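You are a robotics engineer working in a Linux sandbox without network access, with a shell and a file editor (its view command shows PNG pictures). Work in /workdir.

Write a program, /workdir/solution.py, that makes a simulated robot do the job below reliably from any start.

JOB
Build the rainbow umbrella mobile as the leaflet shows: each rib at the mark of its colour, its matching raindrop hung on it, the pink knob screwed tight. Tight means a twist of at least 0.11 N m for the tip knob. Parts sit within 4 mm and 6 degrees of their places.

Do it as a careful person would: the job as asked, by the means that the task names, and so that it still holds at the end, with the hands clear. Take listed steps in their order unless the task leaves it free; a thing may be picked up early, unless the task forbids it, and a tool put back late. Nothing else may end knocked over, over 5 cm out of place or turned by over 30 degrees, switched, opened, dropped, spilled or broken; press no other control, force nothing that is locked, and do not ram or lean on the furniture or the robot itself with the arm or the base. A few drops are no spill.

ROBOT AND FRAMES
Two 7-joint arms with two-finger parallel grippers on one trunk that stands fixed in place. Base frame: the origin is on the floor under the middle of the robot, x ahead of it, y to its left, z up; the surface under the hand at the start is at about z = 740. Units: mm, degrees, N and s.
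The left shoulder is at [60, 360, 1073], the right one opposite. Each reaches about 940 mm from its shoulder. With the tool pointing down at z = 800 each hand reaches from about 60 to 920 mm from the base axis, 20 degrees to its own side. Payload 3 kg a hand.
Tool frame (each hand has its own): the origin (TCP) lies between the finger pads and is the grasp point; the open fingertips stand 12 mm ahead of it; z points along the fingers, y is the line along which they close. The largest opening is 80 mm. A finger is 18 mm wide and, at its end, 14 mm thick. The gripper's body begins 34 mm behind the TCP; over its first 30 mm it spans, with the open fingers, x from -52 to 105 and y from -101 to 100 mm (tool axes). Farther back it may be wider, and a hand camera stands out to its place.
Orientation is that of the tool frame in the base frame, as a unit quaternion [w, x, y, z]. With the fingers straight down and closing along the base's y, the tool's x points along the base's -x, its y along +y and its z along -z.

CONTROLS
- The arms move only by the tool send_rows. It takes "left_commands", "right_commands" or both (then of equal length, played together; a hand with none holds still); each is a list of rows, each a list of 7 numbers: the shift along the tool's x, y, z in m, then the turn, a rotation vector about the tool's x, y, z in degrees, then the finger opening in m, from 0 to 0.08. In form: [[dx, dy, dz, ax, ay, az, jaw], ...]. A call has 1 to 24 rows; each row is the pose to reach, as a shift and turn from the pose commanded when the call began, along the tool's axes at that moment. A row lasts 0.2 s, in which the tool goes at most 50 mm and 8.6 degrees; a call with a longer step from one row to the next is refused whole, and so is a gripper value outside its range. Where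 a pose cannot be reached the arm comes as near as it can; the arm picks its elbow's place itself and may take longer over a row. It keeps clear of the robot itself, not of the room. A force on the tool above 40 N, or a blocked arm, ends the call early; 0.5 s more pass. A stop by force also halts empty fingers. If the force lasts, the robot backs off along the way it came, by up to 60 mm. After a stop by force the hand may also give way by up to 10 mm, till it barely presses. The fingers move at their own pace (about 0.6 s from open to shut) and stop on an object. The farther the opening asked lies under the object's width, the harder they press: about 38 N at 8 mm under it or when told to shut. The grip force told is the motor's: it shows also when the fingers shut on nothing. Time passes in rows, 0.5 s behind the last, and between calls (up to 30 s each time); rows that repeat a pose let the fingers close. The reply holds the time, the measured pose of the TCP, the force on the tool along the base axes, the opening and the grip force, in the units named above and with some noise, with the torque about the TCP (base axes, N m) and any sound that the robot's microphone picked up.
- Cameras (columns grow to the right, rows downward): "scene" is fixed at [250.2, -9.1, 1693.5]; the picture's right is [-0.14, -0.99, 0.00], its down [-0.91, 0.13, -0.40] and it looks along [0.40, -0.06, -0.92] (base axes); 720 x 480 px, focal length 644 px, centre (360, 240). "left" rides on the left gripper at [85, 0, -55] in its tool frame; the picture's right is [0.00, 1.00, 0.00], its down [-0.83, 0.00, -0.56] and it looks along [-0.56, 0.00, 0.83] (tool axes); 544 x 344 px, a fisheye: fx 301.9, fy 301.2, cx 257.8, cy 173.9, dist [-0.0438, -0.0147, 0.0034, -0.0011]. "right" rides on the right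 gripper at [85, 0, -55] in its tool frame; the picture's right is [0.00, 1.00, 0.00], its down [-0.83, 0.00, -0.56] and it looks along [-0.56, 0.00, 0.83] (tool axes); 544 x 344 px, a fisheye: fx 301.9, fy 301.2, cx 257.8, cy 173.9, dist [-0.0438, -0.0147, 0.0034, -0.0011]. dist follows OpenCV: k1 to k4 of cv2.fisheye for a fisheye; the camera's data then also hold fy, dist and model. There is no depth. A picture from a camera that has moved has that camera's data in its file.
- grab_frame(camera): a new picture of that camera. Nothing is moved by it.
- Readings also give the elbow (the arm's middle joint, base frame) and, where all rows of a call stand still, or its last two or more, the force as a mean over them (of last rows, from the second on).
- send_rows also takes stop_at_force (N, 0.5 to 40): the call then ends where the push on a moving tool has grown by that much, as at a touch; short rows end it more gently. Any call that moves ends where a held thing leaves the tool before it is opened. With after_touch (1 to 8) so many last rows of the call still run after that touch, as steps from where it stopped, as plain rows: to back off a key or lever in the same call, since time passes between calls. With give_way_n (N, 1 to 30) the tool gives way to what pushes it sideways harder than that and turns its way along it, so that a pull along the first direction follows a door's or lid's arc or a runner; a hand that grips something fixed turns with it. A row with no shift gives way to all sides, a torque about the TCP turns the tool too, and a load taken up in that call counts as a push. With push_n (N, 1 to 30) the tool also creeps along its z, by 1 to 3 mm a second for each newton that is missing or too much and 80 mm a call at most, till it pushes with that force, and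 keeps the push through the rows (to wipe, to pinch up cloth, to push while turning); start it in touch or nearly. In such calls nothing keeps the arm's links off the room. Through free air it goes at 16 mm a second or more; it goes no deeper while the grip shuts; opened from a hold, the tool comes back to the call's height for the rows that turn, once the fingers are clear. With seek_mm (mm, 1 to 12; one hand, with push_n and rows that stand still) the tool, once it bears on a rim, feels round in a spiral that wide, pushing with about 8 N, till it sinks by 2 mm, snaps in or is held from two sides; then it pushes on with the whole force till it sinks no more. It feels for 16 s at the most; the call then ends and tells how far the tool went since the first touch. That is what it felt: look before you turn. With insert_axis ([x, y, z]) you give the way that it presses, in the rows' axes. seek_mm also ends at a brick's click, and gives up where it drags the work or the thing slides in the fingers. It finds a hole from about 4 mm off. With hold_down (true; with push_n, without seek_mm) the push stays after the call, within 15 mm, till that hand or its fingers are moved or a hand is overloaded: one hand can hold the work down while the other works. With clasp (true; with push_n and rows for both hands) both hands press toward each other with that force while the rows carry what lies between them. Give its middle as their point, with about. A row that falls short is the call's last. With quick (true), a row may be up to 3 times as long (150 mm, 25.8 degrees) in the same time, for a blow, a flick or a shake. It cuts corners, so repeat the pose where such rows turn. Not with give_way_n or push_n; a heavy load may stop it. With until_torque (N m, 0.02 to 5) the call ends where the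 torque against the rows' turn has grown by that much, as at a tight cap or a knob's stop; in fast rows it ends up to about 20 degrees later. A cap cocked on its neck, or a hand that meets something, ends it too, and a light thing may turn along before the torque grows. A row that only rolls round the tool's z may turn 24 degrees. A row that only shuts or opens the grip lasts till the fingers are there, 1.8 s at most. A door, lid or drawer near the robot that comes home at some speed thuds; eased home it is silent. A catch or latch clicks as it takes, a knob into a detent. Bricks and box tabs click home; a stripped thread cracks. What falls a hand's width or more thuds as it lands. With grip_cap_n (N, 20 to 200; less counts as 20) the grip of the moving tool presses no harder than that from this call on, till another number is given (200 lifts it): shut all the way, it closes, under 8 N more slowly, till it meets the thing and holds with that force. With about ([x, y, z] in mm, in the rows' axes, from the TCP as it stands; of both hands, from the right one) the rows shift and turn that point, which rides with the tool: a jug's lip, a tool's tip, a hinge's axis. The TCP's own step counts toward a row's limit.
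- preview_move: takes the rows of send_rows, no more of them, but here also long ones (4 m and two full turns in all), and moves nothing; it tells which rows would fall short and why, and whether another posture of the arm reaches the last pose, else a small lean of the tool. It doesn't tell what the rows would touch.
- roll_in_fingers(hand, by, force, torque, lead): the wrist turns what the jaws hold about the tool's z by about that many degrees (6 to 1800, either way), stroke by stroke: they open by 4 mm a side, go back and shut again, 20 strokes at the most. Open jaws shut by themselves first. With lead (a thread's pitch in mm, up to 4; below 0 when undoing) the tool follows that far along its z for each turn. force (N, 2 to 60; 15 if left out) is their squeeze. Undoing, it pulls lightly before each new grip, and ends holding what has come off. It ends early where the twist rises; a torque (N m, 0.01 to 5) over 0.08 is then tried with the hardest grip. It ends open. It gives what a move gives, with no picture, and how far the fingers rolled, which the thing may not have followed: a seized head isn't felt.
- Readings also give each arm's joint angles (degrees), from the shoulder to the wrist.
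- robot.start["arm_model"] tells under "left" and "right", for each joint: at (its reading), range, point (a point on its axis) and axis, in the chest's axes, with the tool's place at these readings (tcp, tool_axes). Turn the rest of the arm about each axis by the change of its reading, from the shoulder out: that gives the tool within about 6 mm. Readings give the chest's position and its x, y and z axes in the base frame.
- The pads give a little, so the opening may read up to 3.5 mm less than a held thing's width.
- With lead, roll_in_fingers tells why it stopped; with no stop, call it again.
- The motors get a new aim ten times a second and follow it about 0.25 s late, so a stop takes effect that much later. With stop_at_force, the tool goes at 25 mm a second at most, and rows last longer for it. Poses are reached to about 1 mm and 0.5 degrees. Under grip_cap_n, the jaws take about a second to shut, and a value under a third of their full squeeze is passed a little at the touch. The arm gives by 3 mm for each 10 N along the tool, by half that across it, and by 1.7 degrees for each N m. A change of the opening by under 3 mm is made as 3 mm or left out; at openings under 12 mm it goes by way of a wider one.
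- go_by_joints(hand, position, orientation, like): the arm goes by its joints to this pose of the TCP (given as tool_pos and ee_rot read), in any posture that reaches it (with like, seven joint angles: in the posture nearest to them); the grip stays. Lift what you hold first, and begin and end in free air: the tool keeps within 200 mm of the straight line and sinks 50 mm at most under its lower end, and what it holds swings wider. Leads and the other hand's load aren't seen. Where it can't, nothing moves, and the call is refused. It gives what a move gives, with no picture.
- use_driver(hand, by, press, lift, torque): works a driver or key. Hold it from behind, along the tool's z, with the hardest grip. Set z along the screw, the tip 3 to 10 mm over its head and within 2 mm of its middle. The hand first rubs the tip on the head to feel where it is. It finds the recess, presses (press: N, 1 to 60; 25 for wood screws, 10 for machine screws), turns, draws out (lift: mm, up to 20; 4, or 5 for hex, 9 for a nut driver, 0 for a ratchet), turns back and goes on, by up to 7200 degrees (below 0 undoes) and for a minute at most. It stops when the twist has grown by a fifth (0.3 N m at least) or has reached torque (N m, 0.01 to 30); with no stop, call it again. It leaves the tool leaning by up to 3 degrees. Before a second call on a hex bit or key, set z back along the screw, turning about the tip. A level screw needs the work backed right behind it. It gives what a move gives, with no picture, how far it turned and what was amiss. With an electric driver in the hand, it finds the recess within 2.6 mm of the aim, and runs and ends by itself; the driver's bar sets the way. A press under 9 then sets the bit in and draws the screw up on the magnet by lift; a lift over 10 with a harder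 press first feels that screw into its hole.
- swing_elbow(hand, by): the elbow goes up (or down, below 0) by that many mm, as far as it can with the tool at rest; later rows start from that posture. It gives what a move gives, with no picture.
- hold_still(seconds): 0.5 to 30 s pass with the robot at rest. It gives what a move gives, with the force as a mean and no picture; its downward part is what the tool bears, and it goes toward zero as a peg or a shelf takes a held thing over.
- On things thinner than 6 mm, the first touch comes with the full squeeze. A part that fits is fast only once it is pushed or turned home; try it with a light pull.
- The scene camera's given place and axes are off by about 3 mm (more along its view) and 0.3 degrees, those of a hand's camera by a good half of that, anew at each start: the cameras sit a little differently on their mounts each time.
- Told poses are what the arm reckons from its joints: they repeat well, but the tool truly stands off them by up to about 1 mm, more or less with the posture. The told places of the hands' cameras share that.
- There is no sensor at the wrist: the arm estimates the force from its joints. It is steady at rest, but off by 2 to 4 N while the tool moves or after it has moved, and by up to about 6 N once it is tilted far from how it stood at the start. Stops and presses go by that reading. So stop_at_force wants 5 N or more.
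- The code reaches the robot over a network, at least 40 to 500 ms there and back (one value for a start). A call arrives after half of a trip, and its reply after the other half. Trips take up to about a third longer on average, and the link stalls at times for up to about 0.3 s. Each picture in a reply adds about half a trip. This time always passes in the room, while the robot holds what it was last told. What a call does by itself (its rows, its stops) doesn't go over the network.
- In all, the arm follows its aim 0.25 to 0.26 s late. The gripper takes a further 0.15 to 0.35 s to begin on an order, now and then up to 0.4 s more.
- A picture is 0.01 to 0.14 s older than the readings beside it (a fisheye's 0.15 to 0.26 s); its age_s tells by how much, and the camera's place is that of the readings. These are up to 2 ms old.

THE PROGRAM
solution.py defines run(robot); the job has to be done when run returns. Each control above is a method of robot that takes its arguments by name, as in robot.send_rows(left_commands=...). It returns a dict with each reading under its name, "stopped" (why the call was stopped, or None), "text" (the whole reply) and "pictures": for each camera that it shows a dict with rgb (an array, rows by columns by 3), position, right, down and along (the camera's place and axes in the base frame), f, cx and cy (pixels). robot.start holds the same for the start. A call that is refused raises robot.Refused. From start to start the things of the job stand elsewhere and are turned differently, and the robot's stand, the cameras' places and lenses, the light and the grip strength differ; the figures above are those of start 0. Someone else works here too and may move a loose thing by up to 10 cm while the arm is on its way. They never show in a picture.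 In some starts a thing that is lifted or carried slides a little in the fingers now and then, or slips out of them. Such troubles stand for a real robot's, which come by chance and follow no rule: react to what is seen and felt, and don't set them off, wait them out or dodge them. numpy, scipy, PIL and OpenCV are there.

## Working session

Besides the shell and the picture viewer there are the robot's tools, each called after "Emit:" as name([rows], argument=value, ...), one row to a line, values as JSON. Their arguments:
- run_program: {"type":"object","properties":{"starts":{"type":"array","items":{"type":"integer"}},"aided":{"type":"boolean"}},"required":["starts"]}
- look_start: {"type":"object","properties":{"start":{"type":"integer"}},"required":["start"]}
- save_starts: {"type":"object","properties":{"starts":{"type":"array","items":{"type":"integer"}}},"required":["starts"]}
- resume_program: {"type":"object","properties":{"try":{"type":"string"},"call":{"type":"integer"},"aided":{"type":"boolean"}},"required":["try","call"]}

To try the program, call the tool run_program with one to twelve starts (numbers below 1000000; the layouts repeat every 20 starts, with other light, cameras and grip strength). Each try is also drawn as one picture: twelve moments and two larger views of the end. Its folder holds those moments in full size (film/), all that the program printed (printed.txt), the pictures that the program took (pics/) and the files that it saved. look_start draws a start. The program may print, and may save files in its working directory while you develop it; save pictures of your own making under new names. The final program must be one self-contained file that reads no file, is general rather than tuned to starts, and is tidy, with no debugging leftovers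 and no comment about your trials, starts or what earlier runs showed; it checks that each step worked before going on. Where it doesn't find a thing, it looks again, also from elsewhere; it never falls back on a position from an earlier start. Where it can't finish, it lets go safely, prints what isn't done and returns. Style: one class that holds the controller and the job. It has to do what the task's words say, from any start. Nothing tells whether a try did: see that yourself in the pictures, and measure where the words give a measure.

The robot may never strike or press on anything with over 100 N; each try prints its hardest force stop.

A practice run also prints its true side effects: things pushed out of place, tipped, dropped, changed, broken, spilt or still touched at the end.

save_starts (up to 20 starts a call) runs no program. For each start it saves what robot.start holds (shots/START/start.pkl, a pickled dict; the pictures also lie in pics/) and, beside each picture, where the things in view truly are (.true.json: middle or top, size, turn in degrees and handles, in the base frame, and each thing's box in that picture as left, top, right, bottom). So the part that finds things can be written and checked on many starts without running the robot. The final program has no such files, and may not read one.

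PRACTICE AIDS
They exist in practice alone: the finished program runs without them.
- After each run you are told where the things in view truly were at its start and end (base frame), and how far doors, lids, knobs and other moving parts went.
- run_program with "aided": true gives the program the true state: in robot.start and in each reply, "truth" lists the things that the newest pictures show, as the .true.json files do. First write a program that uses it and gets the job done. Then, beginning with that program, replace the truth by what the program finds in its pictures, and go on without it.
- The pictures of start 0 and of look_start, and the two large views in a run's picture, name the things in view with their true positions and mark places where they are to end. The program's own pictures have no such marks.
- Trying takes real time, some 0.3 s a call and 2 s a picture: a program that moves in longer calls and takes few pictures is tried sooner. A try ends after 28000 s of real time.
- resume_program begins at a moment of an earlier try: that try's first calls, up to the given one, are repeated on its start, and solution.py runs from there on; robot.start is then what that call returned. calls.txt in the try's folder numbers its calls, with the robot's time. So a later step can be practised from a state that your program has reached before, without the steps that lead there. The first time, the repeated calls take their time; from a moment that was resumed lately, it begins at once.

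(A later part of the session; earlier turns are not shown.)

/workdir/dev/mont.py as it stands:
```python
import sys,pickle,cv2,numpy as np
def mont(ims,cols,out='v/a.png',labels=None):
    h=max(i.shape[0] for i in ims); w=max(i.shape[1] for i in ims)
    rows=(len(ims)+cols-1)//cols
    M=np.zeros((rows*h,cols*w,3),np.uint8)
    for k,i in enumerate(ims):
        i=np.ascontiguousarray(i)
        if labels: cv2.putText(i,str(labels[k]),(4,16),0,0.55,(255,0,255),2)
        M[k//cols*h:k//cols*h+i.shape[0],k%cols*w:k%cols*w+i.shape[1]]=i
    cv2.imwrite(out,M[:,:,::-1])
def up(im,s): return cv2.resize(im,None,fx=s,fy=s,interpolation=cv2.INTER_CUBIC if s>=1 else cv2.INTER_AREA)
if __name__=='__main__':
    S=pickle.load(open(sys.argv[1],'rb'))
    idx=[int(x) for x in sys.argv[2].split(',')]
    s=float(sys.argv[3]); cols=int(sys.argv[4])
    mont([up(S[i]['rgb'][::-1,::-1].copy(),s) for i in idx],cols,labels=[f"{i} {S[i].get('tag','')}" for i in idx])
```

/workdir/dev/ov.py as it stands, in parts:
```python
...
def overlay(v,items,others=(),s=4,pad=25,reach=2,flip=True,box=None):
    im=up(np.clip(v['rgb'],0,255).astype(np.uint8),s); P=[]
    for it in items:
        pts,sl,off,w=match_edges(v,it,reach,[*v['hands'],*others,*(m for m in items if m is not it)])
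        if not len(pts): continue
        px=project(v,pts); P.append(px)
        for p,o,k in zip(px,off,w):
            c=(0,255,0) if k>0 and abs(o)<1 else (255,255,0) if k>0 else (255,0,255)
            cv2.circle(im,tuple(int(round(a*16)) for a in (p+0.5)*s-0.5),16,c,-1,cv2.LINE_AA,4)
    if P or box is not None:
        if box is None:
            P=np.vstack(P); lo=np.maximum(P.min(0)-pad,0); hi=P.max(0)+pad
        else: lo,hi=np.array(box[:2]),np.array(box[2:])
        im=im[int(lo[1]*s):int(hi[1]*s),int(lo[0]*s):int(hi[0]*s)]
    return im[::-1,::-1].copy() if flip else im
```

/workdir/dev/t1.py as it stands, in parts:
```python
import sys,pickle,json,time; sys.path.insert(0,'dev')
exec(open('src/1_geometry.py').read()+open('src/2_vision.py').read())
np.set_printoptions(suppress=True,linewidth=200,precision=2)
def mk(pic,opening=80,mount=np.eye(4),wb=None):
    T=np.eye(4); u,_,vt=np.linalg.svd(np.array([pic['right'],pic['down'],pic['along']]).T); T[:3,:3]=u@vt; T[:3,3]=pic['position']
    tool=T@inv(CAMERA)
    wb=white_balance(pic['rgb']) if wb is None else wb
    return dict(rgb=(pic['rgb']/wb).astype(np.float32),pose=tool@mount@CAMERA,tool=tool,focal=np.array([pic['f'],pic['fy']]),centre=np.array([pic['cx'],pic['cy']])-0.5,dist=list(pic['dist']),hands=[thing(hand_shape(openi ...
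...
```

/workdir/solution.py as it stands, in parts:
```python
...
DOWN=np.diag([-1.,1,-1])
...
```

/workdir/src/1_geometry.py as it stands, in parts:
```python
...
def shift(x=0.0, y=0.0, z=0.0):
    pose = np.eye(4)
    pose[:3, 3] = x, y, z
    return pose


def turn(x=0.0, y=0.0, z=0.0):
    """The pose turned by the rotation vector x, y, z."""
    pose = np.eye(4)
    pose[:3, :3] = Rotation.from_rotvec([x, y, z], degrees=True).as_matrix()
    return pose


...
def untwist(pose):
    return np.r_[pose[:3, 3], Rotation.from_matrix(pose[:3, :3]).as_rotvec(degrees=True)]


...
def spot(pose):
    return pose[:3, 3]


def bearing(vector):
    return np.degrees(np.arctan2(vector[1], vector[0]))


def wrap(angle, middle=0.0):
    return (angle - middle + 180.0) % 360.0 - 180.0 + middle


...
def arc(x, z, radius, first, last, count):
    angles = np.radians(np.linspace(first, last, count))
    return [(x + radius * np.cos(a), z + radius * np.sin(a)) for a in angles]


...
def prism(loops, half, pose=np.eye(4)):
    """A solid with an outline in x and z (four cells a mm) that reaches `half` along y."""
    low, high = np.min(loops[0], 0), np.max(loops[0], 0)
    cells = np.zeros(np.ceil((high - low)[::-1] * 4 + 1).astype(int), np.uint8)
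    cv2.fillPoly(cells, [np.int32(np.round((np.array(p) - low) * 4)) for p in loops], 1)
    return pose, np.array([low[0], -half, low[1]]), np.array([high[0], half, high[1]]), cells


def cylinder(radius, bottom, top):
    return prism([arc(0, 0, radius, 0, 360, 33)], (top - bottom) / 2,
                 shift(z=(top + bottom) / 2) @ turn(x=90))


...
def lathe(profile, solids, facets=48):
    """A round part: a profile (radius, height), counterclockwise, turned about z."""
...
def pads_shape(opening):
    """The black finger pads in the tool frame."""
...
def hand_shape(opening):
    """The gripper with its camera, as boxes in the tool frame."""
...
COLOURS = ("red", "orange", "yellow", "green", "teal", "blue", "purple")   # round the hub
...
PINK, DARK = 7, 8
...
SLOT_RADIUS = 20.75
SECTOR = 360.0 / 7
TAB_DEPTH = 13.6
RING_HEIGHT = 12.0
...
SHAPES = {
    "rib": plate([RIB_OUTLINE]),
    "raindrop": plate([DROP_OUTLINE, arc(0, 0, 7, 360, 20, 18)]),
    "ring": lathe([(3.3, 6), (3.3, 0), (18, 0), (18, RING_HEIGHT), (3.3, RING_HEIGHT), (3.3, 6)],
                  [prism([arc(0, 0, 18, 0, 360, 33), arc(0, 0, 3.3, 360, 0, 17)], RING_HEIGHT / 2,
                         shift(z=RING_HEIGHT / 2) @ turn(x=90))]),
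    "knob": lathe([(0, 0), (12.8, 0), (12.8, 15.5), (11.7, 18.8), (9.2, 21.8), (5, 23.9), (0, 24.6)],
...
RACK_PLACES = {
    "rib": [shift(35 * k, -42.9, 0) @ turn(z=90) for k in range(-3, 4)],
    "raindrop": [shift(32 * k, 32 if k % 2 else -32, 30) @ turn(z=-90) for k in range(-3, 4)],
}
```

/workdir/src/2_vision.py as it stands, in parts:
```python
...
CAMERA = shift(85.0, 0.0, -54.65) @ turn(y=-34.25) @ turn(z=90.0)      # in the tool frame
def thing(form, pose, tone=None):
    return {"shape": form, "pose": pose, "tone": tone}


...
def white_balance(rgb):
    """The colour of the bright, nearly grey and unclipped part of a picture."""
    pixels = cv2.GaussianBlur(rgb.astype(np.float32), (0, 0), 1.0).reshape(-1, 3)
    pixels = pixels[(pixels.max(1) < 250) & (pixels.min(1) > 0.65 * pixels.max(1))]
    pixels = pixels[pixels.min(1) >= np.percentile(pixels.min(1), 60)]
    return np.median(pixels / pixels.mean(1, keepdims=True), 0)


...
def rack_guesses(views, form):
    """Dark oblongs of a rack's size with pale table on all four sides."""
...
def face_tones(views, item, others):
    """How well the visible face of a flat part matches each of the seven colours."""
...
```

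```bash
cd /workdir && cat > src/3_job.py <<'EOF'


# ------------------------------------------------------------------ the job

HANDS = ("left", "right")
SIDE = {"left": 1.0, "right": -1.0}
CARRY_HEIGHT = 1000.0
RIB_GRIP = shift(24.0, 0.0, 43.0) @ turn(x=180)         # the tool in the part's frame
DROP_GRIP = shift(0.0, 0.0, 36.0) @ turn(x=180)
DROP_LEAN = 15.0


class Trouble(Exception):
    """A step did not work."""


def slot_pose(stand, colour):
    return stand @ turn(z=colour * SECTOR) @ shift(x=SLOT_RADIUS)


class MobileBuilder:
    def __init__(self, robot):
        self.robot = robot
        self.readings = dict(robot.start)
        self.aim = {hand: self.tool(hand) for hand in HANDS}
        self.opening = {hand: 80.0 for hand in HANDS}
        self.mount = {hand: np.eye(4) for hand in HANDS}
        self.white = {}
        self.things = {}
        self.held = {}
        self.mounted = ["stand"]

    # -------------------------------------------------------------- moving

    def tool(self, hand):
        w, x, y, z = self.readings[hand + "_ee_rot"]
        pose = shift(*self.readings[hand + "_tool_pos"])
        pose[:3, :3] = Rotation.from_quat([x, y, z, w]).as_matrix()
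        return pose

    def width(self, hand):
        return self.readings[hand + "_grip_width"]

    def call(self, control, **arguments):
        reply = getattr(self.robot, control)(**arguments)
        self.readings.update(reply)
        for hand, (name, grip) in self.held.items():
            self.things[name]["pose"] = self.tool(hand) @ inv(grip)
        return reply

    def azimuth(self, hand, pose):
        return bearing(spot(pose)[:2] - [60.0, 360.0 * SIDE[hand]])

    def yaw(self, hand, pose):
        """The hand's turn about the vertical, counted within the wrist's range."""
        return wrap(bearing(pose[:3, 1]) - 90.0, self.azimuth(hand, pose) - 57.0 * SIDE[hand])

    def send(self, hand, poses, **options):
        """Plays poses as rows; tells whether they all ran."""
        rows = [[*(step[:3] / 1000), *step[3:], self.opening[hand] / 1000]
                for step in (untwist(inv(self.aim[hand]) @ pose) for pose in poses)]
        reply = self.call("send_rows", **{hand + "_commands": np.array(rows).tolist()}, **options)
        miss = untwist(inv(poses[-1]) @ self.tool(hand))
        there = not reply["stopped"] and norm(miss[:3]) < 3.0 and norm(miss[3:]) < 2.0
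        self.aim[hand] = poses[-1] if there else self.tool(hand)
        return there

    def move(self, hand, goal, speed=220.0, rest=1, **options):
        """A straight move that eases in and out; tells whether it got there."""
        start = self.aim[hand]
        swing = self.yaw(hand, goal) - self.yaw(hand, start)
        tilt = untwist(inv(start) @ turn(z=-swing) @ goal)[3:]
        way = spot(goal) - spot(start)
        length = max(norm(way) / (0.2 * speed), (abs(swing) + norm(tilt)) / 8.2, 0.01)
        calls = int(np.ceil(length / 18))
        count = int(np.ceil(length / calls + 1.6))
        pace = np.minimum(np.minimum(np.arange(1, count + 1), np.arange(count, 0, -1)) / 2.5, 1.0)
        for k in range(calls):
            poses = [shift(*(spot(start) + part * way)) @ turn(z=part * swing) @ shift(*-spot(start))
                     @ start @ turn(*(part * tilt)) for part in (k + np.cumsum(pace) / pace.sum()) / calls]
            if not self.send(hand, poses + poses[-1:] * rest * (k == calls - 1), **options):
                return False
        return True

    def go(self, hand, goal, **options):
        if not self.move(hand, goal, **options):
            raise Trouble(f"the {hand} hand did not get where it should")

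    def travel(self, hand, goal):
        """Up, across and down."""
        height = max(CARRY_HEIGHT, goal[2, 3])
        for pose in (self.aim[hand], goal):
            if pose[2, 3] < height - 1 and (pose is goal or pose[2, 3] < CARRY_HEIGHT - 1):
                self.go(hand, shift(z=(height if pose is goal else CARRY_HEIGHT) - pose[2, 3]) @ pose, rest=0)
        self.go(hand, goal, rest=2)

    def set_fingers(self, hand, opening, **options):
        self.opening[hand] = opening
        self.send(hand, [self.aim[hand]] * 3, **options)

    def grip(self, hand, name):
        self.set_fingers(hand, 0.0)
        self.held[hand] = name, inv(self.things[name]["pose"]) @ self.tool(hand)

    def release(self, hand, opening):
        self.held.pop(hand, None)
        self.set_fingers(hand, opening)

    def tool_for(self, hand, pose):
        """Where the tool has to be for the part that it holds to be at `pose`."""
        return pose @ self.held[hand][1]

    def park(self, hand):
        self.travel(hand, shift(420.0, 380.0 * SIDE[hand], 1080.0) @ DOWN)

    # -------------------------------------------------------------- seeing

    def look(self, hand):
        picture = self.call("grab_frame", camera=hand)["pictures"][hand]
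        u, _, v = np.linalg.svd(np.array([picture["right"], picture["down"], picture["along"]]).T)
        told = shift(*picture["position"])
        told[:3, :3] = u @ v
        tool = told @ inv(CAMERA)
        if hand not in self.white:
            self.white[hand] = white_balance(picture["rgb"])
        return {"rgb": (picture["rgb"] / self.white[hand]).astype(np.float32),
                "pose": tool @ self.mount[hand] @ CAMERA, "tool": tool, "hand": hand,
                "opening": self.width(hand), "focal": np.array([picture["f"], picture["fy"]]),
                "centre": np.array([picture["cx"], picture["cy"]]) - 0.5, "dist": list(picture["dist"]),
                "hands": [thing(hand_shape(self.width(h)), self.tool(h)) for h in HANDS]}

    def calibrate(self, hand, views):
        """Finds how the camera sits on the hand from the finger pads in its pictures."""
        own = [{**view, "pose": CAMERA, "hands": []} for view in views]
        motion, share, _ = fit(own, [thing(pads_shape(views[0]["opening"]), np.eye(4), DARK)],
                               [2, 2, 2, 0.2, 0.2, 0.2], reaches=(12, 8, 4, 2, 2), frame=shift(*spot(CAMERA)))
        if share < 0.5:
            raise Trouble(f"the {hand} camera does not show its fingers")
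        self.mount[hand] = inv(motion)
        for view in views:
            view["pose"] = view["tool"] @ self.mount[hand] @ CAMERA

    def locate(self, views, names, slack, moving=None, **options):
        """Fits known things to the views; gives the share of their outline that was found."""
        items = [self.things[name] for name in names]
        others = [item for name, item in self.things.items() if name not in names]
        motion, share, _ = fit(views, items, slack, others, **options)
        if share > 0.4:
            for name in moving or names:
                self.things[name]["pose"] = motion @ self.things[name]["pose"]
        return share

    def find_rack(self, views, kind):
        best = 0.0, None, None
        for guess in rack_guesses(views, SHAPES[kind + " rack"]):
            parts = [thing(SHAPES[kind], guess @ place) for place in RACK_PLACES[kind]]
            votes = np.array([face_tones(views, part, [p for p in parts if p is not part]) for part in parts])
            for part, tone in zip(parts, linear_sum_assignment(-votes)[1]):
                part["tone"] = tone
            motion, share, _ = fit(views, parts, [6, 6, 1, 0.1, 0.1, 3], reaches=(8, 6, 4, 3, 2), frame=guess)
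            if share > best[0]:
                best = share, motion @ guess, [{**part, "pose": motion @ part["pose"]} for part in parts]
        share, rack, parts = best
        if share > 0.4:
            self.things[kind + " rack"] = thing(SHAPES[kind + " rack"], rack)
            self.things.update({f"{COLOURS[part['tone']]} {kind}": part for part in parts})
        return share > 0.4

    def find_loose(self, views, name):
        guesses, tone = {"stand": (stand_guesses, None), "ring": (ring_guesses, DARK),
                         "knob": (knob_guesses, PINK)}[name]
        others = [item for key, item in self.things.items() if key != name]
        best = 0, None
        for guess in guesses(views):
            motion, share, found = fit(views, [thing(SHAPES[name], guess, tone)],
                                       [6, 6, 1, 0.1, 0.1, 6 if name == "stand" else 0.1], others)
            if share > 0.5 and found > best[0]:
                best = found, motion @ guess
        if best[0]:
            self.things[name] = thing(SHAPES[name], best[1], tone)
        return best[0] > 0

    def survey(self):
        views = []
        for hand, y in (("left", 110.0), ("right", -230.0)):
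            own = []
            for x, tilt in ((560.0, 0.0), (660.0, 26.0)):
                self.travel(hand, shift(x, y, 1060.0) @ turn(y=tilt) @ DOWN)
                own.append(self.look(hand))
            self.calibrate(hand, own)
            views += own
            self.park(hand)
        for kind in ("rib", "raindrop"):
            if not self.find_rack(views, kind):
                raise Trouble(f"the {kind}s were not found")
        for name in ("stand", "ring", "knob"):
            if not self.find_loose(views, name):
                raise Trouble(f"the {name} was not found")
EOF
cat > dev/hook.py <<'EOF'


# ================================================================== dev hook
import pickle as _pk, time as _tm, traceback as _tb, os as _os, sys as _sys
np.set_printoptions(suppress=True, linewidth=220, precision=2)
_LOG = []; _REC = []; _FITS = []
def log(*a): _LOG.append(' '.join(str(x) for x in a))
def brief(p): return np.round([*spot(p), *Rotation.from_matrix(p[:3,:3]).as_euler('ZYX',degrees=True)],1)
class Spy:
    def __init__(s, robot, replay=None):
        s.r = robot; s.replay = replay or []; s.start = s.replay[0][2] if s.replay else robot.start; s.n = 0
        _REC.append(('start', {}, s.start))
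    def __getattr__(s, name):
        if name == 'Refused': return s.r.Refused
        def f(**kw):
            s.n += 1
            if s.n < len(s.replay):
                rep = s.replay[s.n][2]
                assert s.replay[s.n][0] == name, ('replay differs', s.n, name, s.replay[s.n][0])
            else:
                try: rep = getattr(s.r, name)(**kw)
                except Exception as e:
                    log(f'#{s.n}', name, 'REFUSED', e); raise
            _REC.append((name, kw, rep))
            h = kw.get('hand') or ('left' if 'left_commands' in kw else 'right')
            o = {k: v for k, v in kw.items() if not k.endswith('_commands')}
            if name == 'grab_frame': log(f'#{s.n} picture', kw['camera'])
            elif h + '_tool_pos' in rep:
                log(f'#{s.n}', name[:4], h[0], len(kw.get(h + '_commands', [])), o or '', 'p', np.array(rep[h + '_tool_pos']), 'F', np.array(rep[h + '_ft_force']), 'w', rep[h + '_grip_width'], 't', rep['clock'], 'STOP ' + str(rep['stopped']) if rep['stopped'] else '')
                if name not in ('send_rows','hold_still') or 'seek_mm' in kw or 'push_n' in kw: log('     text:', rep['text'][:330].replace('\n', ' | '))
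            return rep
        return f
_fit0 = fit
def _name(it):
    for k, v in SHAPES.items():
        if it['shape'] is v: return k
    return 'pads'
def fit(views, items, slack, others=(), **kw):
    r = _fit0(views, items, slack, others, **kw)
    fr = kw.get('frame'); fr = items[0]['pose'] if fr is None else fr
    log(f'   fit{len(_FITS)}', _name(items[0]), items[0]['tone'], f'x{len(items)} v{len(views)}', 'd', untwist(inv(fr) @ r[0] @ fr), 'share %.2f n %d' % r[1:3], 'at', brief(r[0] @ fr))
    _FITS.append(dict(views=list(views), items=[dict(i) for i in items], others=[dict(i) for i in others], slack=slack, kw=kw, out=r))
    return r
def _finish():
    open('log.txt', 'w').write('\n'.join(_LOG) + '\n')
    _pk.dump(_REC, open('rec.pkl', 'wb'))
    if _os.environ.get('KEEPFITS'): _pk.dump(_FITS, open('fits.pkl', 'wb'))
_run0 = globals().get('run')
RESUME = None
def run(robot):
    replay = None
    if RESUME: replay = _pk.load(open(f'/workdir/runs/{RESUME[0]}/rec.pkl', 'rb'))[:RESUME[1] + 1]
    try: (globals().get('experiment') or _run0)(Spy(robot, replay))
    except Exception: log(_tb.format_exc()); print(_tb.format_exc()[-500:])
    finally: _finish()
EOF
cat > dev/x1.py <<'EOF'
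def experiment(robot):
    b=MobileBuilder(robot)
    b.survey()
    T=b.things
    log({k:brief(v['pose']) for k,v in T.items()})
    # calibration pictures
    h='left'
    for op in (48,16):
        b.set_fingers(h,op); b.look(h)
    for k,dx,dy in ((2,0,0),(3,0,0),(1,1.2,0),(4,0,1.5),(5,-2,0),(6,0,0)):
        name=COLOURS[k]+' rib'; log('=====',name,dx,dy)
        b.set_fingers(h,16)
        b.travel(h,shift(z=45)@T[name]['pose']@RIB_GRIP)
        v=b.look(h)
        ribs=[c+' rib' for c in COLOURS if c+' rib' not in b.mounted]
        b.locate([v],ribs,[2,2,1,.1,.1,.5],frame=T[name]['pose'])
        b.locate([v],[name],[.5,.5,.3,1,1,1],reaches=(3,2,2))
        b.go(h,T[name]['pose']@RIB_GRIP,speed=80)
        b.grip(h,name)
        b.go(h,shift(z=30)@b.aim[h],speed=60)
        b.look(h)
        b.travel(h,b.tool_for(h,slot_pose(T['stand']['pose'],k)@shift(0,8,40)))
        v=b.look(h)
        b.locate([v],['stand'],[3,3,.7,.2,.2,2],moving=b.mounted)
        S=slot_pose(T['stand']['pose'],k)@shift(dx,dy,0)
        b.go(h,b.tool_for(h,S@shift(z=TAB_DEPTH+4)),speed=60,rest=2)
        log('  track',untwist(inv(S)@T[name]['pose']))
        b.look(h)
        ok=b.move(h,b.tool_for(h,S@shift(z=-1.5)),speed=6,stop_at_force=8)
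        log('  seat',ok,untwist(inv(S)@T[name]['pose']))
        b.call('hold_still',seconds=0.5)
        if untwist(inv(S)@T[name]['pose'])[2]>3:
            b.send(h,[b.aim[h]]*4,push_n=12,seek_mm=4); b.aim[h]=b.tool(h)
            log('  seek',untwist(inv(S)@T[name]['pose']))
        b.look(h)
        b.release(h,16)
        b.mounted.append(name); T[name]['pose']=slot_pose(T['stand']['pose'],k)
        b.go(h,shift(z=40)@b.aim[h],speed=80)
        v=b.look(h)
        b.locate([v],['stand'],[3,3,.7,.2,.2,2],moving=b.mounted)
        fit([v],[T[name]],[1,1,1,3,3,3],[t for n,t in T.items() if n!=name])
    b.park(h)
EOF
cat > dev/mk.sh <<'EOF'
#!/bin/bash
# mk.sh [experiment files]: dev build
cd /workdir; cat src/*.py dev/hook.py "$@" > solution.py; python3 -c "import ast;ast.parse(open('solution.py').read())"
EOF
chmod +x dev/mk.sh; dev/mk.sh dev/x1.py
cat > dev/t5.py <<'EOF'
import sys; sys.path.insert(0,'dev')
exec(open('solution.py').read())
import pickle
from t1 import mk
for s in range(1,9):
    S=pickle.load(open(f'runs/005_start{s}/shots.pkl','rb'))
    class R: start=pickle.load(open(f'shots/{s}/start.pkl','rb'))
    b=MobileBuilder(R); V=[mk(p) for p in S]
    for v,p in zip(V,S): v['opening']=80
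    t=_tm.time()
    b.calibrate('left',V[0::2]); b.calibrate('right',V[1::2])
    print(s,[b.find_rack(V,k) for k in ('rib','raindrop')],[b.find_loose(V,k) for k in ('stand','ring','knob')],round(_tm.time()-t,1))
    print('  ',[k.split()[0] for k in b.things][1:16])
    print('  ',[round(f['out'][1],2) for f in _FITS]); _FITS.clear()
    print('  ',*[brief(b.things[k]['pose'])[:4] for k in ('rib rack','raindrop rack','stand','ring','knob') if k in b.things])
EOF
python3 dev/t5.py
```

```text
1 [np.True_, np.True_] [np.True_, np.True_, np.True_] 4.8
   ['red', 'blue', 'green', 'orange', 'purple', 'teal', 'yellow', 'raindrop', 'yellow', 'purple', 'green', 'red', 'teal', 'orange', 'blue']
   [np.float64(0.95), np.float64(1.0), np.float64(0.72), np.float64(0.14), np.float64(0.67), np.float64(0.7), np.float64(0.23), np.float64(0.19), np.float64(0.93), np.float64(0.21), np.float64(0.19), np.float64(0.38), np.float64(0.66), np.float64(0.19), 0.0, np.float64(0.86), np.float64(0.49), np.float64(0.5), 0.0]
   [600.3 184.4 758.9   0. ] [ 601.1 -255.8  756.7    0.1] [661.8 -86.5 826.1 160. ] [568.6  61.  739.    0. ] [510.4 -97.7 738.1  -0. ]
2 [np.True_, np.True_] [np.True_, np.True_, np.True_] 4.5
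   ['red', 'blue', 'green', 'orange', 'purple', 'teal', 'yellow', 'raindrop', 'yellow', 'purple', 'green', 'red', 'teal', 'orange', 'blue']
   [np.float64(0.95), np.float64(1.0), np.float64(0.71), np.float64(0.13), np.float64(0.04), np.float64(0.66), np.float64(0.11), np.float64(0.13), np.float64(0.84), np.float64(0.12), np.float64(0.11), np.float64(0.57), 0.0, 0.0, np.float64(0.8), np.float64(0.78), np.float64(0.32), np.float64(0.47), np.float64(0.32)]
   [650.4  85.9 756.3  -0.1] [ 650.1 -355.9  758.6   -0.2] [ 695.5 -204.1  824.   109.1] [623.7 -30.9 737.5   0. ] [ 537.2 -161.4  736.8   -0. ]
3 [np.True_, np.True_] [np.True_, np.True_, np.True_] 4.9
   ['red', 'blue', 'green', 'orange', 'purple', 'teal', 'yellow', 'raindrop', 'yellow', 'purple', 'green', 'red', 'teal', 'orange', 'blue']
   [np.float64(0.93), np.float64(0.98), np.float64(0.73), np.float64(0.13), np.float64(0.73), np.float64(0.76), np.float64(0.12), np.float64(0.14), np.float64(0.95), np.float64(0.15), np.float64(0.07), np.float64(0.58), np.float64(0.34), np.float64(0.37), 0.0, np.float64(0.93), np.float64(0.62), 0.0, 0.0]
   [650.2 185.4 758.5   0.3] [ 650.6 -255.4  757.3    0. ] [730.1 -33.4 825.3 178.4] [520.8  53.4 738.7  -0. ] [580.7 -16.9 737.4  -0. ]
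4 [np.True_, np.True_] [np.True_, np.True_, np.True_] 4.2
   ['red', 'blue', 'green', 'orange', 'purple', 'teal', 'yellow', 'raindrop', 'yellow', 'purple', 'green', 'red', 'teal', 'orange', 'blue']
   [np.float64(0.88), np.float64(1.0), np.float64(0.75), np.float64(0.05), np.float64(0.37), np.float64(0.68), np.float64(0.04), np.float64(0.01), np.float64(0.79), np.float64(0.22), np.float64(0.19), np.float64(0.45), np.float64(0.7), np.float64(0.35), 0.0, np.float64(0.9), np.float64(0.35), np.float64(0.3), np.float64(0.44)]
   [551.7 136.  758.4  -0.1] [ 551.1 -304.1  757.9   -0.2] [ 532.9 -133.2  825.2  -59. ] [413.6   1.2 739.   -0. ] [431.8 -73.3 738.2  -0. ]
5 [np.True_, np.True_] [np.True_, np.True_, np.True_] 4.5
   ['red', 'blue', 'green', 'orange', 'purple', 'teal', 'yellow', 'raindrop', 'yellow', 'purple', 'green', 'red', 'teal', 'orange', 'blue']
   [np.float64(0.95), np.float64(1.0), np.float64(0.76), np.float64(0.13), np.float64(0.35), np.float64(0.73), np.float64(0.22), np.float64(0.18), np.float64(0.92), np.float64(0.25), np.float64(0.1), np.float64(0.88), np.float64(0.32), np.float64(0.71), np.float64(0.38), np.float64(0.9), 0.0, np.float64(0.43), np.float64(0.57)]
   [599.9 185.8 759.1   0.3] [ 600.2 -254.1  757.5   -0. ] [622.5  -3.2 825.9 -45.1] [759.4  35.5 739.1   0. ] [ 559.2 -145.8  737.6    0. ]
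6 [np.True_, np.True_] [np.True_, np.True_, np.True_] 4.4
   ['red', 'blue', 'green', 'orange', 'purple', 'teal', 'yellow', 'raindrop', 'yellow', 'purple', 'green', 'red', 'teal', 'orange', 'blue']
   [np.float64(0.95), np.float64(1.0), np.float64(0.58), np.float64(0.13), np.float64(0.57), np.float64(0.62), np.float64(0.2), np.float64(0.17), np.float64(0.76), np.float64(0.13), np.float64(0.1), np.float64(0.56), np.float64(0.44), np.float64(0.41), np.float64(0.31), np.float64(0.81), np.float64(0.44), np.float64(0.44), 0.0]
   [600.1 185.4 758.    0.2] [ 600.5 -255.3  758.2   -0.2] [696.5 -30.6 825.5 147.4] [469.5 -43.8 738.6   0. ] [ 459.4 -161.9  737.6   -0. ]
7 [np.True_, np.True_] [np.True_, np.True_, np.True_] 4.5
   ['red', 'blue', 'green', 'orange', 'purple', 'teal', 'yellow', 'raindrop', 'yellow', 'purple', 'green', 'red', 'teal', 'orange', 'blue']
   [np.float64(0.91), np.float64(0.99), np.float64(0.69), np.float64(0.07), np.float64(0.6), np.float64(0.69), np.float64(0.13), np.float64(0.08), np.float64(0.9), np.float64(0.1), np.float64(0.1), np.float64(0.62), 0.0, 0.0, np.float64(0.2), np.float64(0.8), np.float64(0.19), 0.0, np.float64(0.41)]
   [699.8 135.2 758.2   0. ] [ 700.7 -305.   756.3   -0. ] [665.2 -95.9 826.2 -88.4] [538.8 -11.2 739.   -0. ] [ 540.  -115.7  738.6   -0. ]
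8 [np.True_, np.True_] [np.True_, np.True_, np.True_] 4.4
   ['red', 'blue', 'green', 'orange', 'purple', 'teal', 'yellow', 'raindrop', 'yellow', 'purple', 'green', 'red', 'teal', 'orange', 'blue']
   [np.float64(0.95), np.float64(1.0), np.float64(0.77), np.float64(0.15), np.float64(0.77), np.float64(0.68), np.float64(0.21), np.float64(0.07), np.float64(0.98), np.float64(0.17), np.float64(0.13), np.float64(0.68), np.float64(0.33), np.float64(0.82), 0.0, np.float64(0.89), np.float64(0.55), 0.0, np.float64(0.63)]
   [600.2 185.9 759.2   0.1] [ 601.1 -254.   757.2    0.2] [625.1 -13.7 826.7 -84.6] [758.5 -35.3 739.4   0. ] [447.1 -21.5 739.2   0. ]
```

Emit:
run_program(starts=[0])

```text
start 0: the program ran to its end; ended at 17 s after 10 calls; force stops 0; side effects: none; picture: runs/006_start0/film.png
truly, at the start (base frame, mm): mobile stand middle [576.0, -27.0, 824.0], turned 145.0 degrees; umbrella rib middle [495.0, 183.0, 779.0], turned 90.0 degrees; raindrop pendant middle [600.0, -287.0, 784.0], turned -90.0 degrees; umbrella rib middle [600.0, 183.0, 779.0], turned 90.0 degrees; raindrop pendant middle [664.0, -287.0, 784.0], turned -90.0 degrees; umbrella rib middle [705.0, 183.0, 779.0], turned 90.0 degrees; raindrop pendant middle [504.0, -223.0, 784.0], turned -90.0 degrees; umbrella rib middle [565.0, 183.0, 779.0], turned 90.0 degrees; raindrop pendant middle [568.0, -223.0, 784.0], turned -90.0 degrees; umbrella rib middle [670.0, 183.0, 779.0], turned 90.0 degrees; raindrop pendant middle [632.0, -223.0, 784.0], turned -90.0 degrees; umbrella rib middle [530.0, 183.0, 779.0], turned 90.0 degrees; raindrop pendant middle [696.0, -223.0, 784.0], turned -90.0 degrees; umbrella rib middle [635.0, 183.0, 779.0], turned 90.0 degrees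; raindrop pendant middle [536.0, -287.0, 784.0], turned -90.0 degrees; crown ring middle [430.0, -223.0, 746.0], turned -35.0 degrees
truly, at the end (base frame, mm): mobile stand middle [576.0, -27.0, 824.0], turned 145.0 degrees; umbrella rib middle [495.0, 183.0, 779.0], turned 90.0 degrees; raindrop pendant middle [600.0, -287.0, 784.0], turned -90.0 degrees; umbrella rib middle [600.0, 183.0, 779.0], turned 90.0 degrees; raindrop pendant middle [664.0, -287.0, 784.0], turned -90.0 degrees; umbrella rib middle [705.0, 183.0, 779.0], turned 90.0 degrees; raindrop pendant middle [504.0, -223.0, 784.0], turned -90.0 degrees; umbrella rib middle [565.0, 183.0, 779.0], turned 90.0 degrees; raindrop pendant middle [568.0, -223.0, 784.0], turned -90.0 degrees; umbrella rib middle [670.0, 183.0, 779.0], turned 90.0 degrees; raindrop pendant middle [632.0, -223.0, 784.0], turned -90.0 degrees; umbrella rib middle [530.0, 183.0, 779.0], turned 90.0 degrees; raindrop pendant middle [696.0, -223.0, 784.0], turned -90.0 degrees; umbrella rib middle [635.0, 183.0, 779.0], turned 90.0 degrees; raindrop pendant middle [536.0, -287.0, 784.0], turned -90.0 degrees; crown ring middle [430.0, -223.0, 746.0], turned -35.0 degrees
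Traceback (most recent call last):
  File "solution.py", line 750, in run
    try: (globals().get('experiment') or _run0)(Spy(robot, replay))
         ~~~~~~~~~~~~~~~~~~~~~~~~~~~~~~~~~~~~~~^^^^^^^^^^^^^^^^^^^^
  File "solution.py", line 755, in experiment
    b.survey()
    ~~~~~~~~^^
  File "solution.py", line 697, in survey
    raise Trouble(f"the {name} was not found")
<run_path>.Trouble: the ring was not found
```

```bash
cd /workdir && cat runs/006_start0/log.txt | head -50; cat > dev/rp.py <<'EOF'
"""offline replay of a recorded run through the current solution.py: rp.load(run) -> namespace with _FITS"""
import sys,pickle; sys.path.insert(0,'dev')
from mont import *
def load(run,upto=None,src='solution.py'):
    G={}; exec(open(src).read(),G)
    rec=pickle.load(open(f'runs/{run}/rec.pkl','rb'))[:upto]
    class Dead:
        Refused=RuntimeError
        def __getattr__(s,n): raise EOFError
    try: (G.get('experiment') or G['_run0'])(G['Spy'](Dead(),rec))
    except Exception as e: print('replay ended:',repr(e)[:200])
    G['rec']=rec
    return G
def overlay(G,v,items,others=(),s=3,pad=20,reach=2,size=None):
    im=up(np.clip(v['rgb'],0,255).astype(np.uint8),s); P=[]
    for it in items:
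        pts,sl,off,w=G['match_edges'](v,it,reach,[*v['hands'],*others,*(m for m in items if m is not it)])
        if not len(pts): continue
        px=G['project'](v,pts); P.append(px)
        for p,o,k in zip(px,off,w):
            c=(0,255,0) if k>0 and abs(o)<1 else (255,255,0) if k>0 else (255,0,255)
            cv2.circle(im,tuple(int(round(a*16)) for a in (p+0.5)*s-0.5),16,c,-1,cv2.LINE_AA,4)
    if P:
        P=np.vstack(P); lo=np.maximum(P.min(0)-pad,0); hi=P.max(0)+pad
        im=im[int(lo[1]*s):int(hi[1]*s),int(lo[0]*s):int(hi[0]*s)]
    if size: im=im[:size[1],:size[0]]
    return im[::-1,::-1].copy()
def show(G,ids,cols=3,s=3,**kw):
    ims=[];lab=[]
    for i in ids:
        f=G['_FITS'][i]; items=[{**it,'pose':f['out'][0]@it['pose']} for it in f['items']]
        for v in f['views']:
            ims.append(overlay(G,v,items,f['others'],s,**kw)); lab.append(f"{i} {f['out'][1]:.2f}")
    mont(ims,cols,labels=lab)
def pics(run,ids=None,cols=3,s=1):
    rec=pickle.load(open(f'runs/{run}/rec.pkl','rb'))
    P=[(i,r[2]['pictures'][r[1]['camera']]['rgb']) for i,r in enumerate(rec) if r[0]=='grab_frame' and (ids is None or i in ids)]
    mont([up(p[::-1,::-1].copy(),s) for i,p in P],cols,labels=[i for i,p in P])
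if __name__=='__main__':
    a=sys.argv
    if a[1]=='pics': pics(a[2],None if a[3]=='all' else [int(x) for x in a[3].split(',')],int(a[4]),float(a[5]))
    if a[1]=='fits': show(load(a[2]),[int(x) for x in a[3].split(',')],int(a[4]),float(a[5]))
    if a[1]=='log': print('\n'.join(load(a[2])['_LOG']))
EOF
python3 dev/rp.py pics 006_start0 all 2 1
```

```text
#1 send l 7  p [ 559.7  110.1 1059.9] F [ 0.3  0.7 -0.3] w 79.9 t 2.1 
#2 picture left
#3 send l 7  p [ 659.6  109.9 1060. ] F [ 0.3 -0.2 -0.7] w 79.9 t 5.0 
#4 picture left
   fit0 pads 8 x1 v2 d [ 0.54 -1.52  0.33 -0.04  0.02  0.07] share 0.96 n 157 at [ 85.5  -1.5 -54.3   0.1   0.   -0. ]
#5 send l 12  p [ 419.7  380.3 1080.1] F [-0.4 -0.2 -1. ] w 79.9 t 8.8 
#6 send r 7  p [ 560.4 -230.1 1060.1] F [-1.4 -0.2 -1.4] w 79.9 t 11.0 
#7 picture right
#8 send r 7  p [ 660.3 -230.7 1059.7] F [-1.3 -1.3 -1.8] w 79.9 t 13.8 
#9 picture right
   fit1 pads 8 x1 v2 d [ 0.97 -0.2   1.11  0.14  0.04 -0.1 ] share 0.97 n 159 at [ 86.   -0.2 -53.5  -0.1   0.    0.1]
#10 send r 11  p [ 420.  -379.4 1079.9] F [ 0.4  0.  -0.8] w 79.9 t 17.3 
   fit2 rib 0 x7 v4 d [ 0.66  5.69 -0.57  0.08  0.04 -0.14] share 0.76 n 3496 at [600.7 185.7 756.9  -0.1   0.    0.1]
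   fit3 rib 6 x7 v4 d [ 3.11  3.86  0.29  0.04  0.   -0.17] share 0.54 n 1548 at [461.1 185.9 757.8  -0.2   0.    0. ]
   fit4 rib 2 x7 v4 d [ 0.47  3.75 -1.96  0.01 -0.   -4.23] share 0.13 n 585 at [ 600.1 -250.2  755.5    1.8   -0.     0. ]
   fit5 raindrop 2 x7 v4 d [ 0.85 -0.26 -0.42 -0.06  0.08  0.23] share 0.75 n 2173 at [ 600.8 -256.3  757.1    0.2    0.1   -0.1]
   fit6 raindrop 0 x7 v4 d [-7.41 -0.54  0.82 -0.01  0.03 -0.83] share 0.21 n 618 at [600.6 179.5 758.3  -0.8   0.   -0. ]
   fit7 raindrop 4 x7 v4 d [-2.82  1.66  0.43 -0.   -0.01  0.44] share 0.17 n 318 at [465.2 181.7 757.9   0.4  -0.   -0. ]
   fit8 stand None x1 v4 d [-0.52  1.15 -4.09 -0.    0.01  2.5 ] share 0.93 n 776 at [577.2 -27.7 823.9 -99.2   0.   -0. ]
   fit9 stand None x1 v4 d [-0.25  1.01 -0.05 -0.   -0.   -8.92] share 0.16 n 95 at [ 837.3 -175.2  827.9   20.5   -0.     0. ]
   fit10 stand None x1 v4 d [ 0.12 -1.38 -0.05 -0.   -0.    1.87] share 0.10 n 21 at [916.7   9.6 828.  -74.9  -0.   -0. ]
   fit11 ring 8 x1 v4 d [ 3.68  3.77 -0.15  0.   -0.    0.  ] share 0.19 n 46 at [563.7 361.8 739.8   0.   -0.    0. ]
   fit12 ring 8 x1 v4 d [ 1.33 -2.62 -1.09  0.    0.    0.  ] share 0.46 n 100 at [ 431.3 -224.6  738.9    0.     0.     0. ]
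   fit13 ring 8 x1 v4 d [ 5.43  5.45  0.01 -0.    0.   -0.  ] share 0.15 n 12 at [409.4 363.4 740.   -0.    0.   -0. ]
   fit14 ring 8 x1 v4 d [-5.24  3.58  0.16 -0.   -0.    0.  ] share 0.18 n 12 at [386.8 101.6 740.2   0.   -0.   -0. ]
Traceback (most recent call last):
  File "solution.py", line 750, in run
    try: (globals().get('experiment') or _run0)(Spy(robot, replay))
         ~~~~~~~~~~~~~~~~~~~~~~~~~~~~~~~~~~~~~~^^^^^^^^^^^^^^^^^^^^
  File "solution.py", line 755, in experiment
    b.survey()
    ~~~~~~~~^^
  File "solution.py", line 697, in survey
    raise Trouble(f"the {name} was not found")
<run_path>.Trouble: the ring was not found
```

View /workdir/v/a.png

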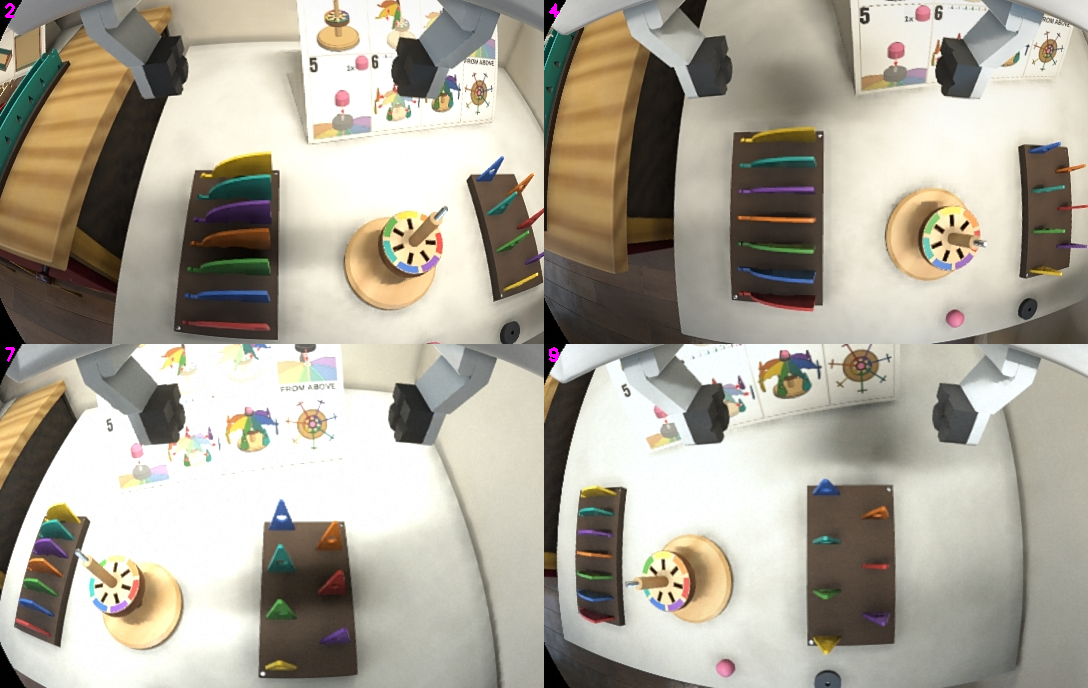

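```bash
cd /workdir && python3 - <<'EOF'
import re
p='src/1_geometry.py'; s=open(p).read()
s=s.replace('''lathe([(3.3, 6), (3.3, 0), (18, 0), (18, RING_HEIGHT), (3.3, RING_HEIGHT), (3.3, 6)],
                  [prism([arc(0, 0, 18, 0, 360, 33), arc(0, 0, 3.3, 360, 0, 17)], RING_HEIGHT / 2,
                         shift(z=RING_HEIGHT / 2) @ turn(x=90))]),''','''lathe([(0, 0), (18, 0), (18, RING_HEIGHT), (0, RING_HEIGHT)], [cylinder(17.8, 0, RING_HEIGHT)]),''')
open(p,'w').write(s)
p='src/3_job.py'; s=open(p).read()
s=s.replace("((560.0, 0.0), (660.0, 26.0))","((540.0, 0.0), (620.0, 28.0))")
open(p,'w').write(s)
EOF
dev/mk.sh dev/x1.py
```

```text
(no output)
```

Emit:
run_program(starts=[0])

```text
start 0: the program ran to its end; ended at 63 s after 33 calls; force stops 0; side effects: none; picture: runs/007_start0/film.png
truly, at the start (base frame, mm): mobile stand middle [576.0, -27.0, 824.0], turned 145.0 degrees; umbrella rib middle [495.0, 183.0, 779.0], turned 90.0 degrees; raindrop pendant middle [600.0, -287.0, 784.0], turned -90.0 degrees; umbrella rib middle [600.0, 183.0, 779.0], turned 90.0 degrees; raindrop pendant middle [664.0, -287.0, 784.0], turned -90.0 degrees; umbrella rib middle [705.0, 183.0, 779.0], turned 90.0 degrees; raindrop pendant middle [504.0, -223.0, 784.0], turned -90.0 degrees; umbrella rib middle [565.0, 183.0, 779.0], turned 90.0 degrees; raindrop pendant middle [568.0, -223.0, 784.0], turned -90.0 degrees; umbrella rib middle [670.0, 183.0, 779.0], turned 90.0 degrees; raindrop pendant middle [632.0, -223.0, 784.0], turned -90.0 degrees; umbrella rib middle [530.0, 183.0, 779.0], turned 90.0 degrees; raindrop pendant middle [696.0, -223.0, 784.0], turned -90.0 degrees; umbrella rib middle [635.0, 183.0, 779.0], turned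 90.0 degrees; raindrop pendant middle [536.0, -287.0, 784.0], turned -90.0 degrees; crown ring middle [430.0, -223.0, 746.0], turned -35.0 degrees
truly, at the end (base frame, mm): mobile stand middle [576.0, -27.0, 824.0], turned 145.0 degrees; umbrella rib middle [495.0, 183.0, 779.0], turned 90.0 degrees; raindrop pendant middle [600.0, -287.0, 784.0], turned -90.0 degrees; umbrella rib middle [600.0, 183.0, 779.0], turned 90.0 degrees; raindrop pendant middle [664.0, -287.0, 784.0], turned -90.0 degrees; umbrella rib middle [638.0, -23.0, 850.0], turned 4.0 degrees; raindrop pendant middle [504.0, -223.0, 784.0], turned -90.0 degrees; umbrella rib middle [565.0, 183.0, 779.0], turned 90.0 degrees; raindrop pendant middle [568.0, -223.0, 784.0], turned -90.0 degrees; umbrella rib middle [670.0, 183.0, 779.0], turned 90.0 degrees; raindrop pendant middle [632.0, -223.0, 784.0], turned -90.0 degrees; umbrella rib middle [530.0, 183.0, 779.0], turned 90.0 degrees; raindrop pendant middle [696.0, -223.0, 784.0], turned -90.0 degrees; umbrella rib middle [635.0, 183.0, 779.0], turned 90.0 degrees; raindrop pendant middle [536.0, -287.0, 784.0], turned -90.0 degrees; crown ring middle [430.0, -223.0, 746.0], turned -35.0 degrees
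ack (most recent call last):
  File "solution.py", line 748, in run
    try: (globals().get('experiment') or _run0)(Spy(robot, replay))
         ~~~~~~~~~~~~~~~~~~~~~~~~~~~~~~~~~~~~~~^^^^^^^^^^^^^^^^^^^^
  File "solution.py", line 788, in experiment
    b.go(h,shift(z=40)@b.aim[h],speed=80)
    ~~~~^^^^^^^^^^^^^^^^^^^^^^^^^^^^^^^^^
  File "solution.py", line 584, in go
    raise Trouble(f"the {hand} hand did not get where it should")
<run_path>.Trouble: the left hand did not get where it should
```

```bash
cd /workdir && sed -n '/^#11/,$p' runs/007_start0/log.txt | cut -c1-250 | grep -v '^  File\|^    '; python3 - <<'EOF'
import pickle
r=pickle.load(open('runs/007_start0/rec.pkl','rb'))
print(r[-1][2]['text'])
EOF
python3 dev/rp.py pics 007_start0 18,22,26,28,31 3 1
```

```text
#11 send l 3  p [ 419.6  380.  1079.9] F [ 0.7  0.6 -1.5] w 48.0 t 24.3 
#12 picture left
#13 send l 3  p [ 419.6  380.  1079.9] F [ 0.8  0.6 -1.6] w 16.0 t 26.5 
#14 picture left
===== yellow rib 0 0
#15 send l 3  p [ 419.6  380.  1079.9] F [ 0.7  0.5 -1.4] w 16.0 t 28.4 
#16 send l 13  p [705.7 166.7 999.9] F [-0.9  0.3  0.5] w 16.0 t 31.8 
#17 send l 8  p [705.3 166.4 845. ] F [0.2 1.1 0.3] w 16.0 t 34.3 
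#18 picture left
   fit19 rib 0 x7 v1 d [-0.84  0.55 -0.56 -0.05 -0.03  0.11] share 0.70 n 424 at [704.9 141.5 756.6  90.2  -0.1   0.1]
   fit20 rib 2 x1 v1 d [ 0.01  0.02 -0.01 -0.11 -0.03 -0.09] share 0.97 n 125 at [704.9 141.5 756.5  90.1  -0.1  -0. ]
#19 send l 6  p [704.8 165.2 799.6] F [0.1 0.4 1. ] w 16.0 t 36.9 
#20 send l 3  p [704.9 165.2 799.8] F [0.3 0.5 1.4] w 3.6 t 38.8 
#21 send l 6  p [704.7 165.5 830. ] F [ 0.1  0.4 -0.7] w 3.6 t 40.8 
#22 picture left
#23 send l 6  p [704.7 165.6 999.7] F [-0.8  0.8 -1.2] w 3.6 t 43.3 
#24 send l 13  p [ 621.6  -16.7 1000.1] F [ 1.9  1.1 -0.1] w 3.6 t 46.9 
#25 send l 6  p [620.8 -16.8 907.1] F [ 1.4  1.6 -0.4] w 3.6 t 48.9 
#26 picture left
   fit21 stand None x1 v1 d [-0.16 -3.26  1.15 -0.07 -0.   -0.03] share 1.00 n 162 at [574.  -27.2 825.  -99.2   0.   -0.1]
#27 send l 6  p [618.7 -24.3 885.5] F [0.7 0.6 0.5] w 3.6 t 51.4 
  track [ 0.19 -0.08 17.32 -0.17  0.03  0.16]
#28 picture left
#29 send l 19 {'stop_at_force': 8} p [619.  -23.8 870.2] F [2.  0.  6.5] w 3.6 t 56.6 
  seat False [ 0.63  0.39  1.97 -0.17 -0.09  0.16]
#30 hold r 0 {'seconds': 0.5} p [ 419.9 -379.8 1080.4] F [-0.8  1.4 -1.7] w 79.9 t 57.9 
#31 picture left
#32 send l 3  p [619.1 -23.8 870.2] F [ 0.1 -0.3  0.8] w 15.7 t 60.6 
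#33 send l 6  p [618.3 -24.2 906.4] F [-0.3 -0.5 -1.9] w 15.7 t 62.8 
Traceback (most recent call last):
<run_path>.Trouble: the left hand did not get where it should

clock: 62.8
left_tool_pos: [618.3, -24.2, 906.4]
left_ee_rot: [0.001, 0.999, 0.034, -0.003]
left_ft_force: [-0.3, -0.5, -1.9]
left_moment: [0.08, 0.11, -0.07]
left_grip_width: 15.7
left_grip_force: 0.0
left_joint angles: [18.9, 34.4, 18.2, 96.1, -12.7, 51.7, -134.0]
left_elbow: [281.9, 256.9, 1289.0]
right_tool_pos: [420.0, -379.8, 1080.3]
right_ee_rot: [-0.002, -0.001, 1.0, 0.001]
right_ft_force: [-0.7, 1.2, -1.8]
right_moment: [-0.08, -0.21, 0.04]
right_grip_width: 79.9
right_grip_force: 0.1
right_joint angles: [-3.0, -34.0, -0.2, 149.9, -0.1, 64.3, -3.2]
right_elbow: [-48.1, -355.2, 1381.1]
left joints allow a turn about the tool's z of: [90.0, -290.0]
chest position: [0.2, 0.0, 1073.0]
chest axes: [[1.0, 0.0, 0.0], [0.0, 1.0, 0.0], [0.0, 0.0, 1.0]]
```

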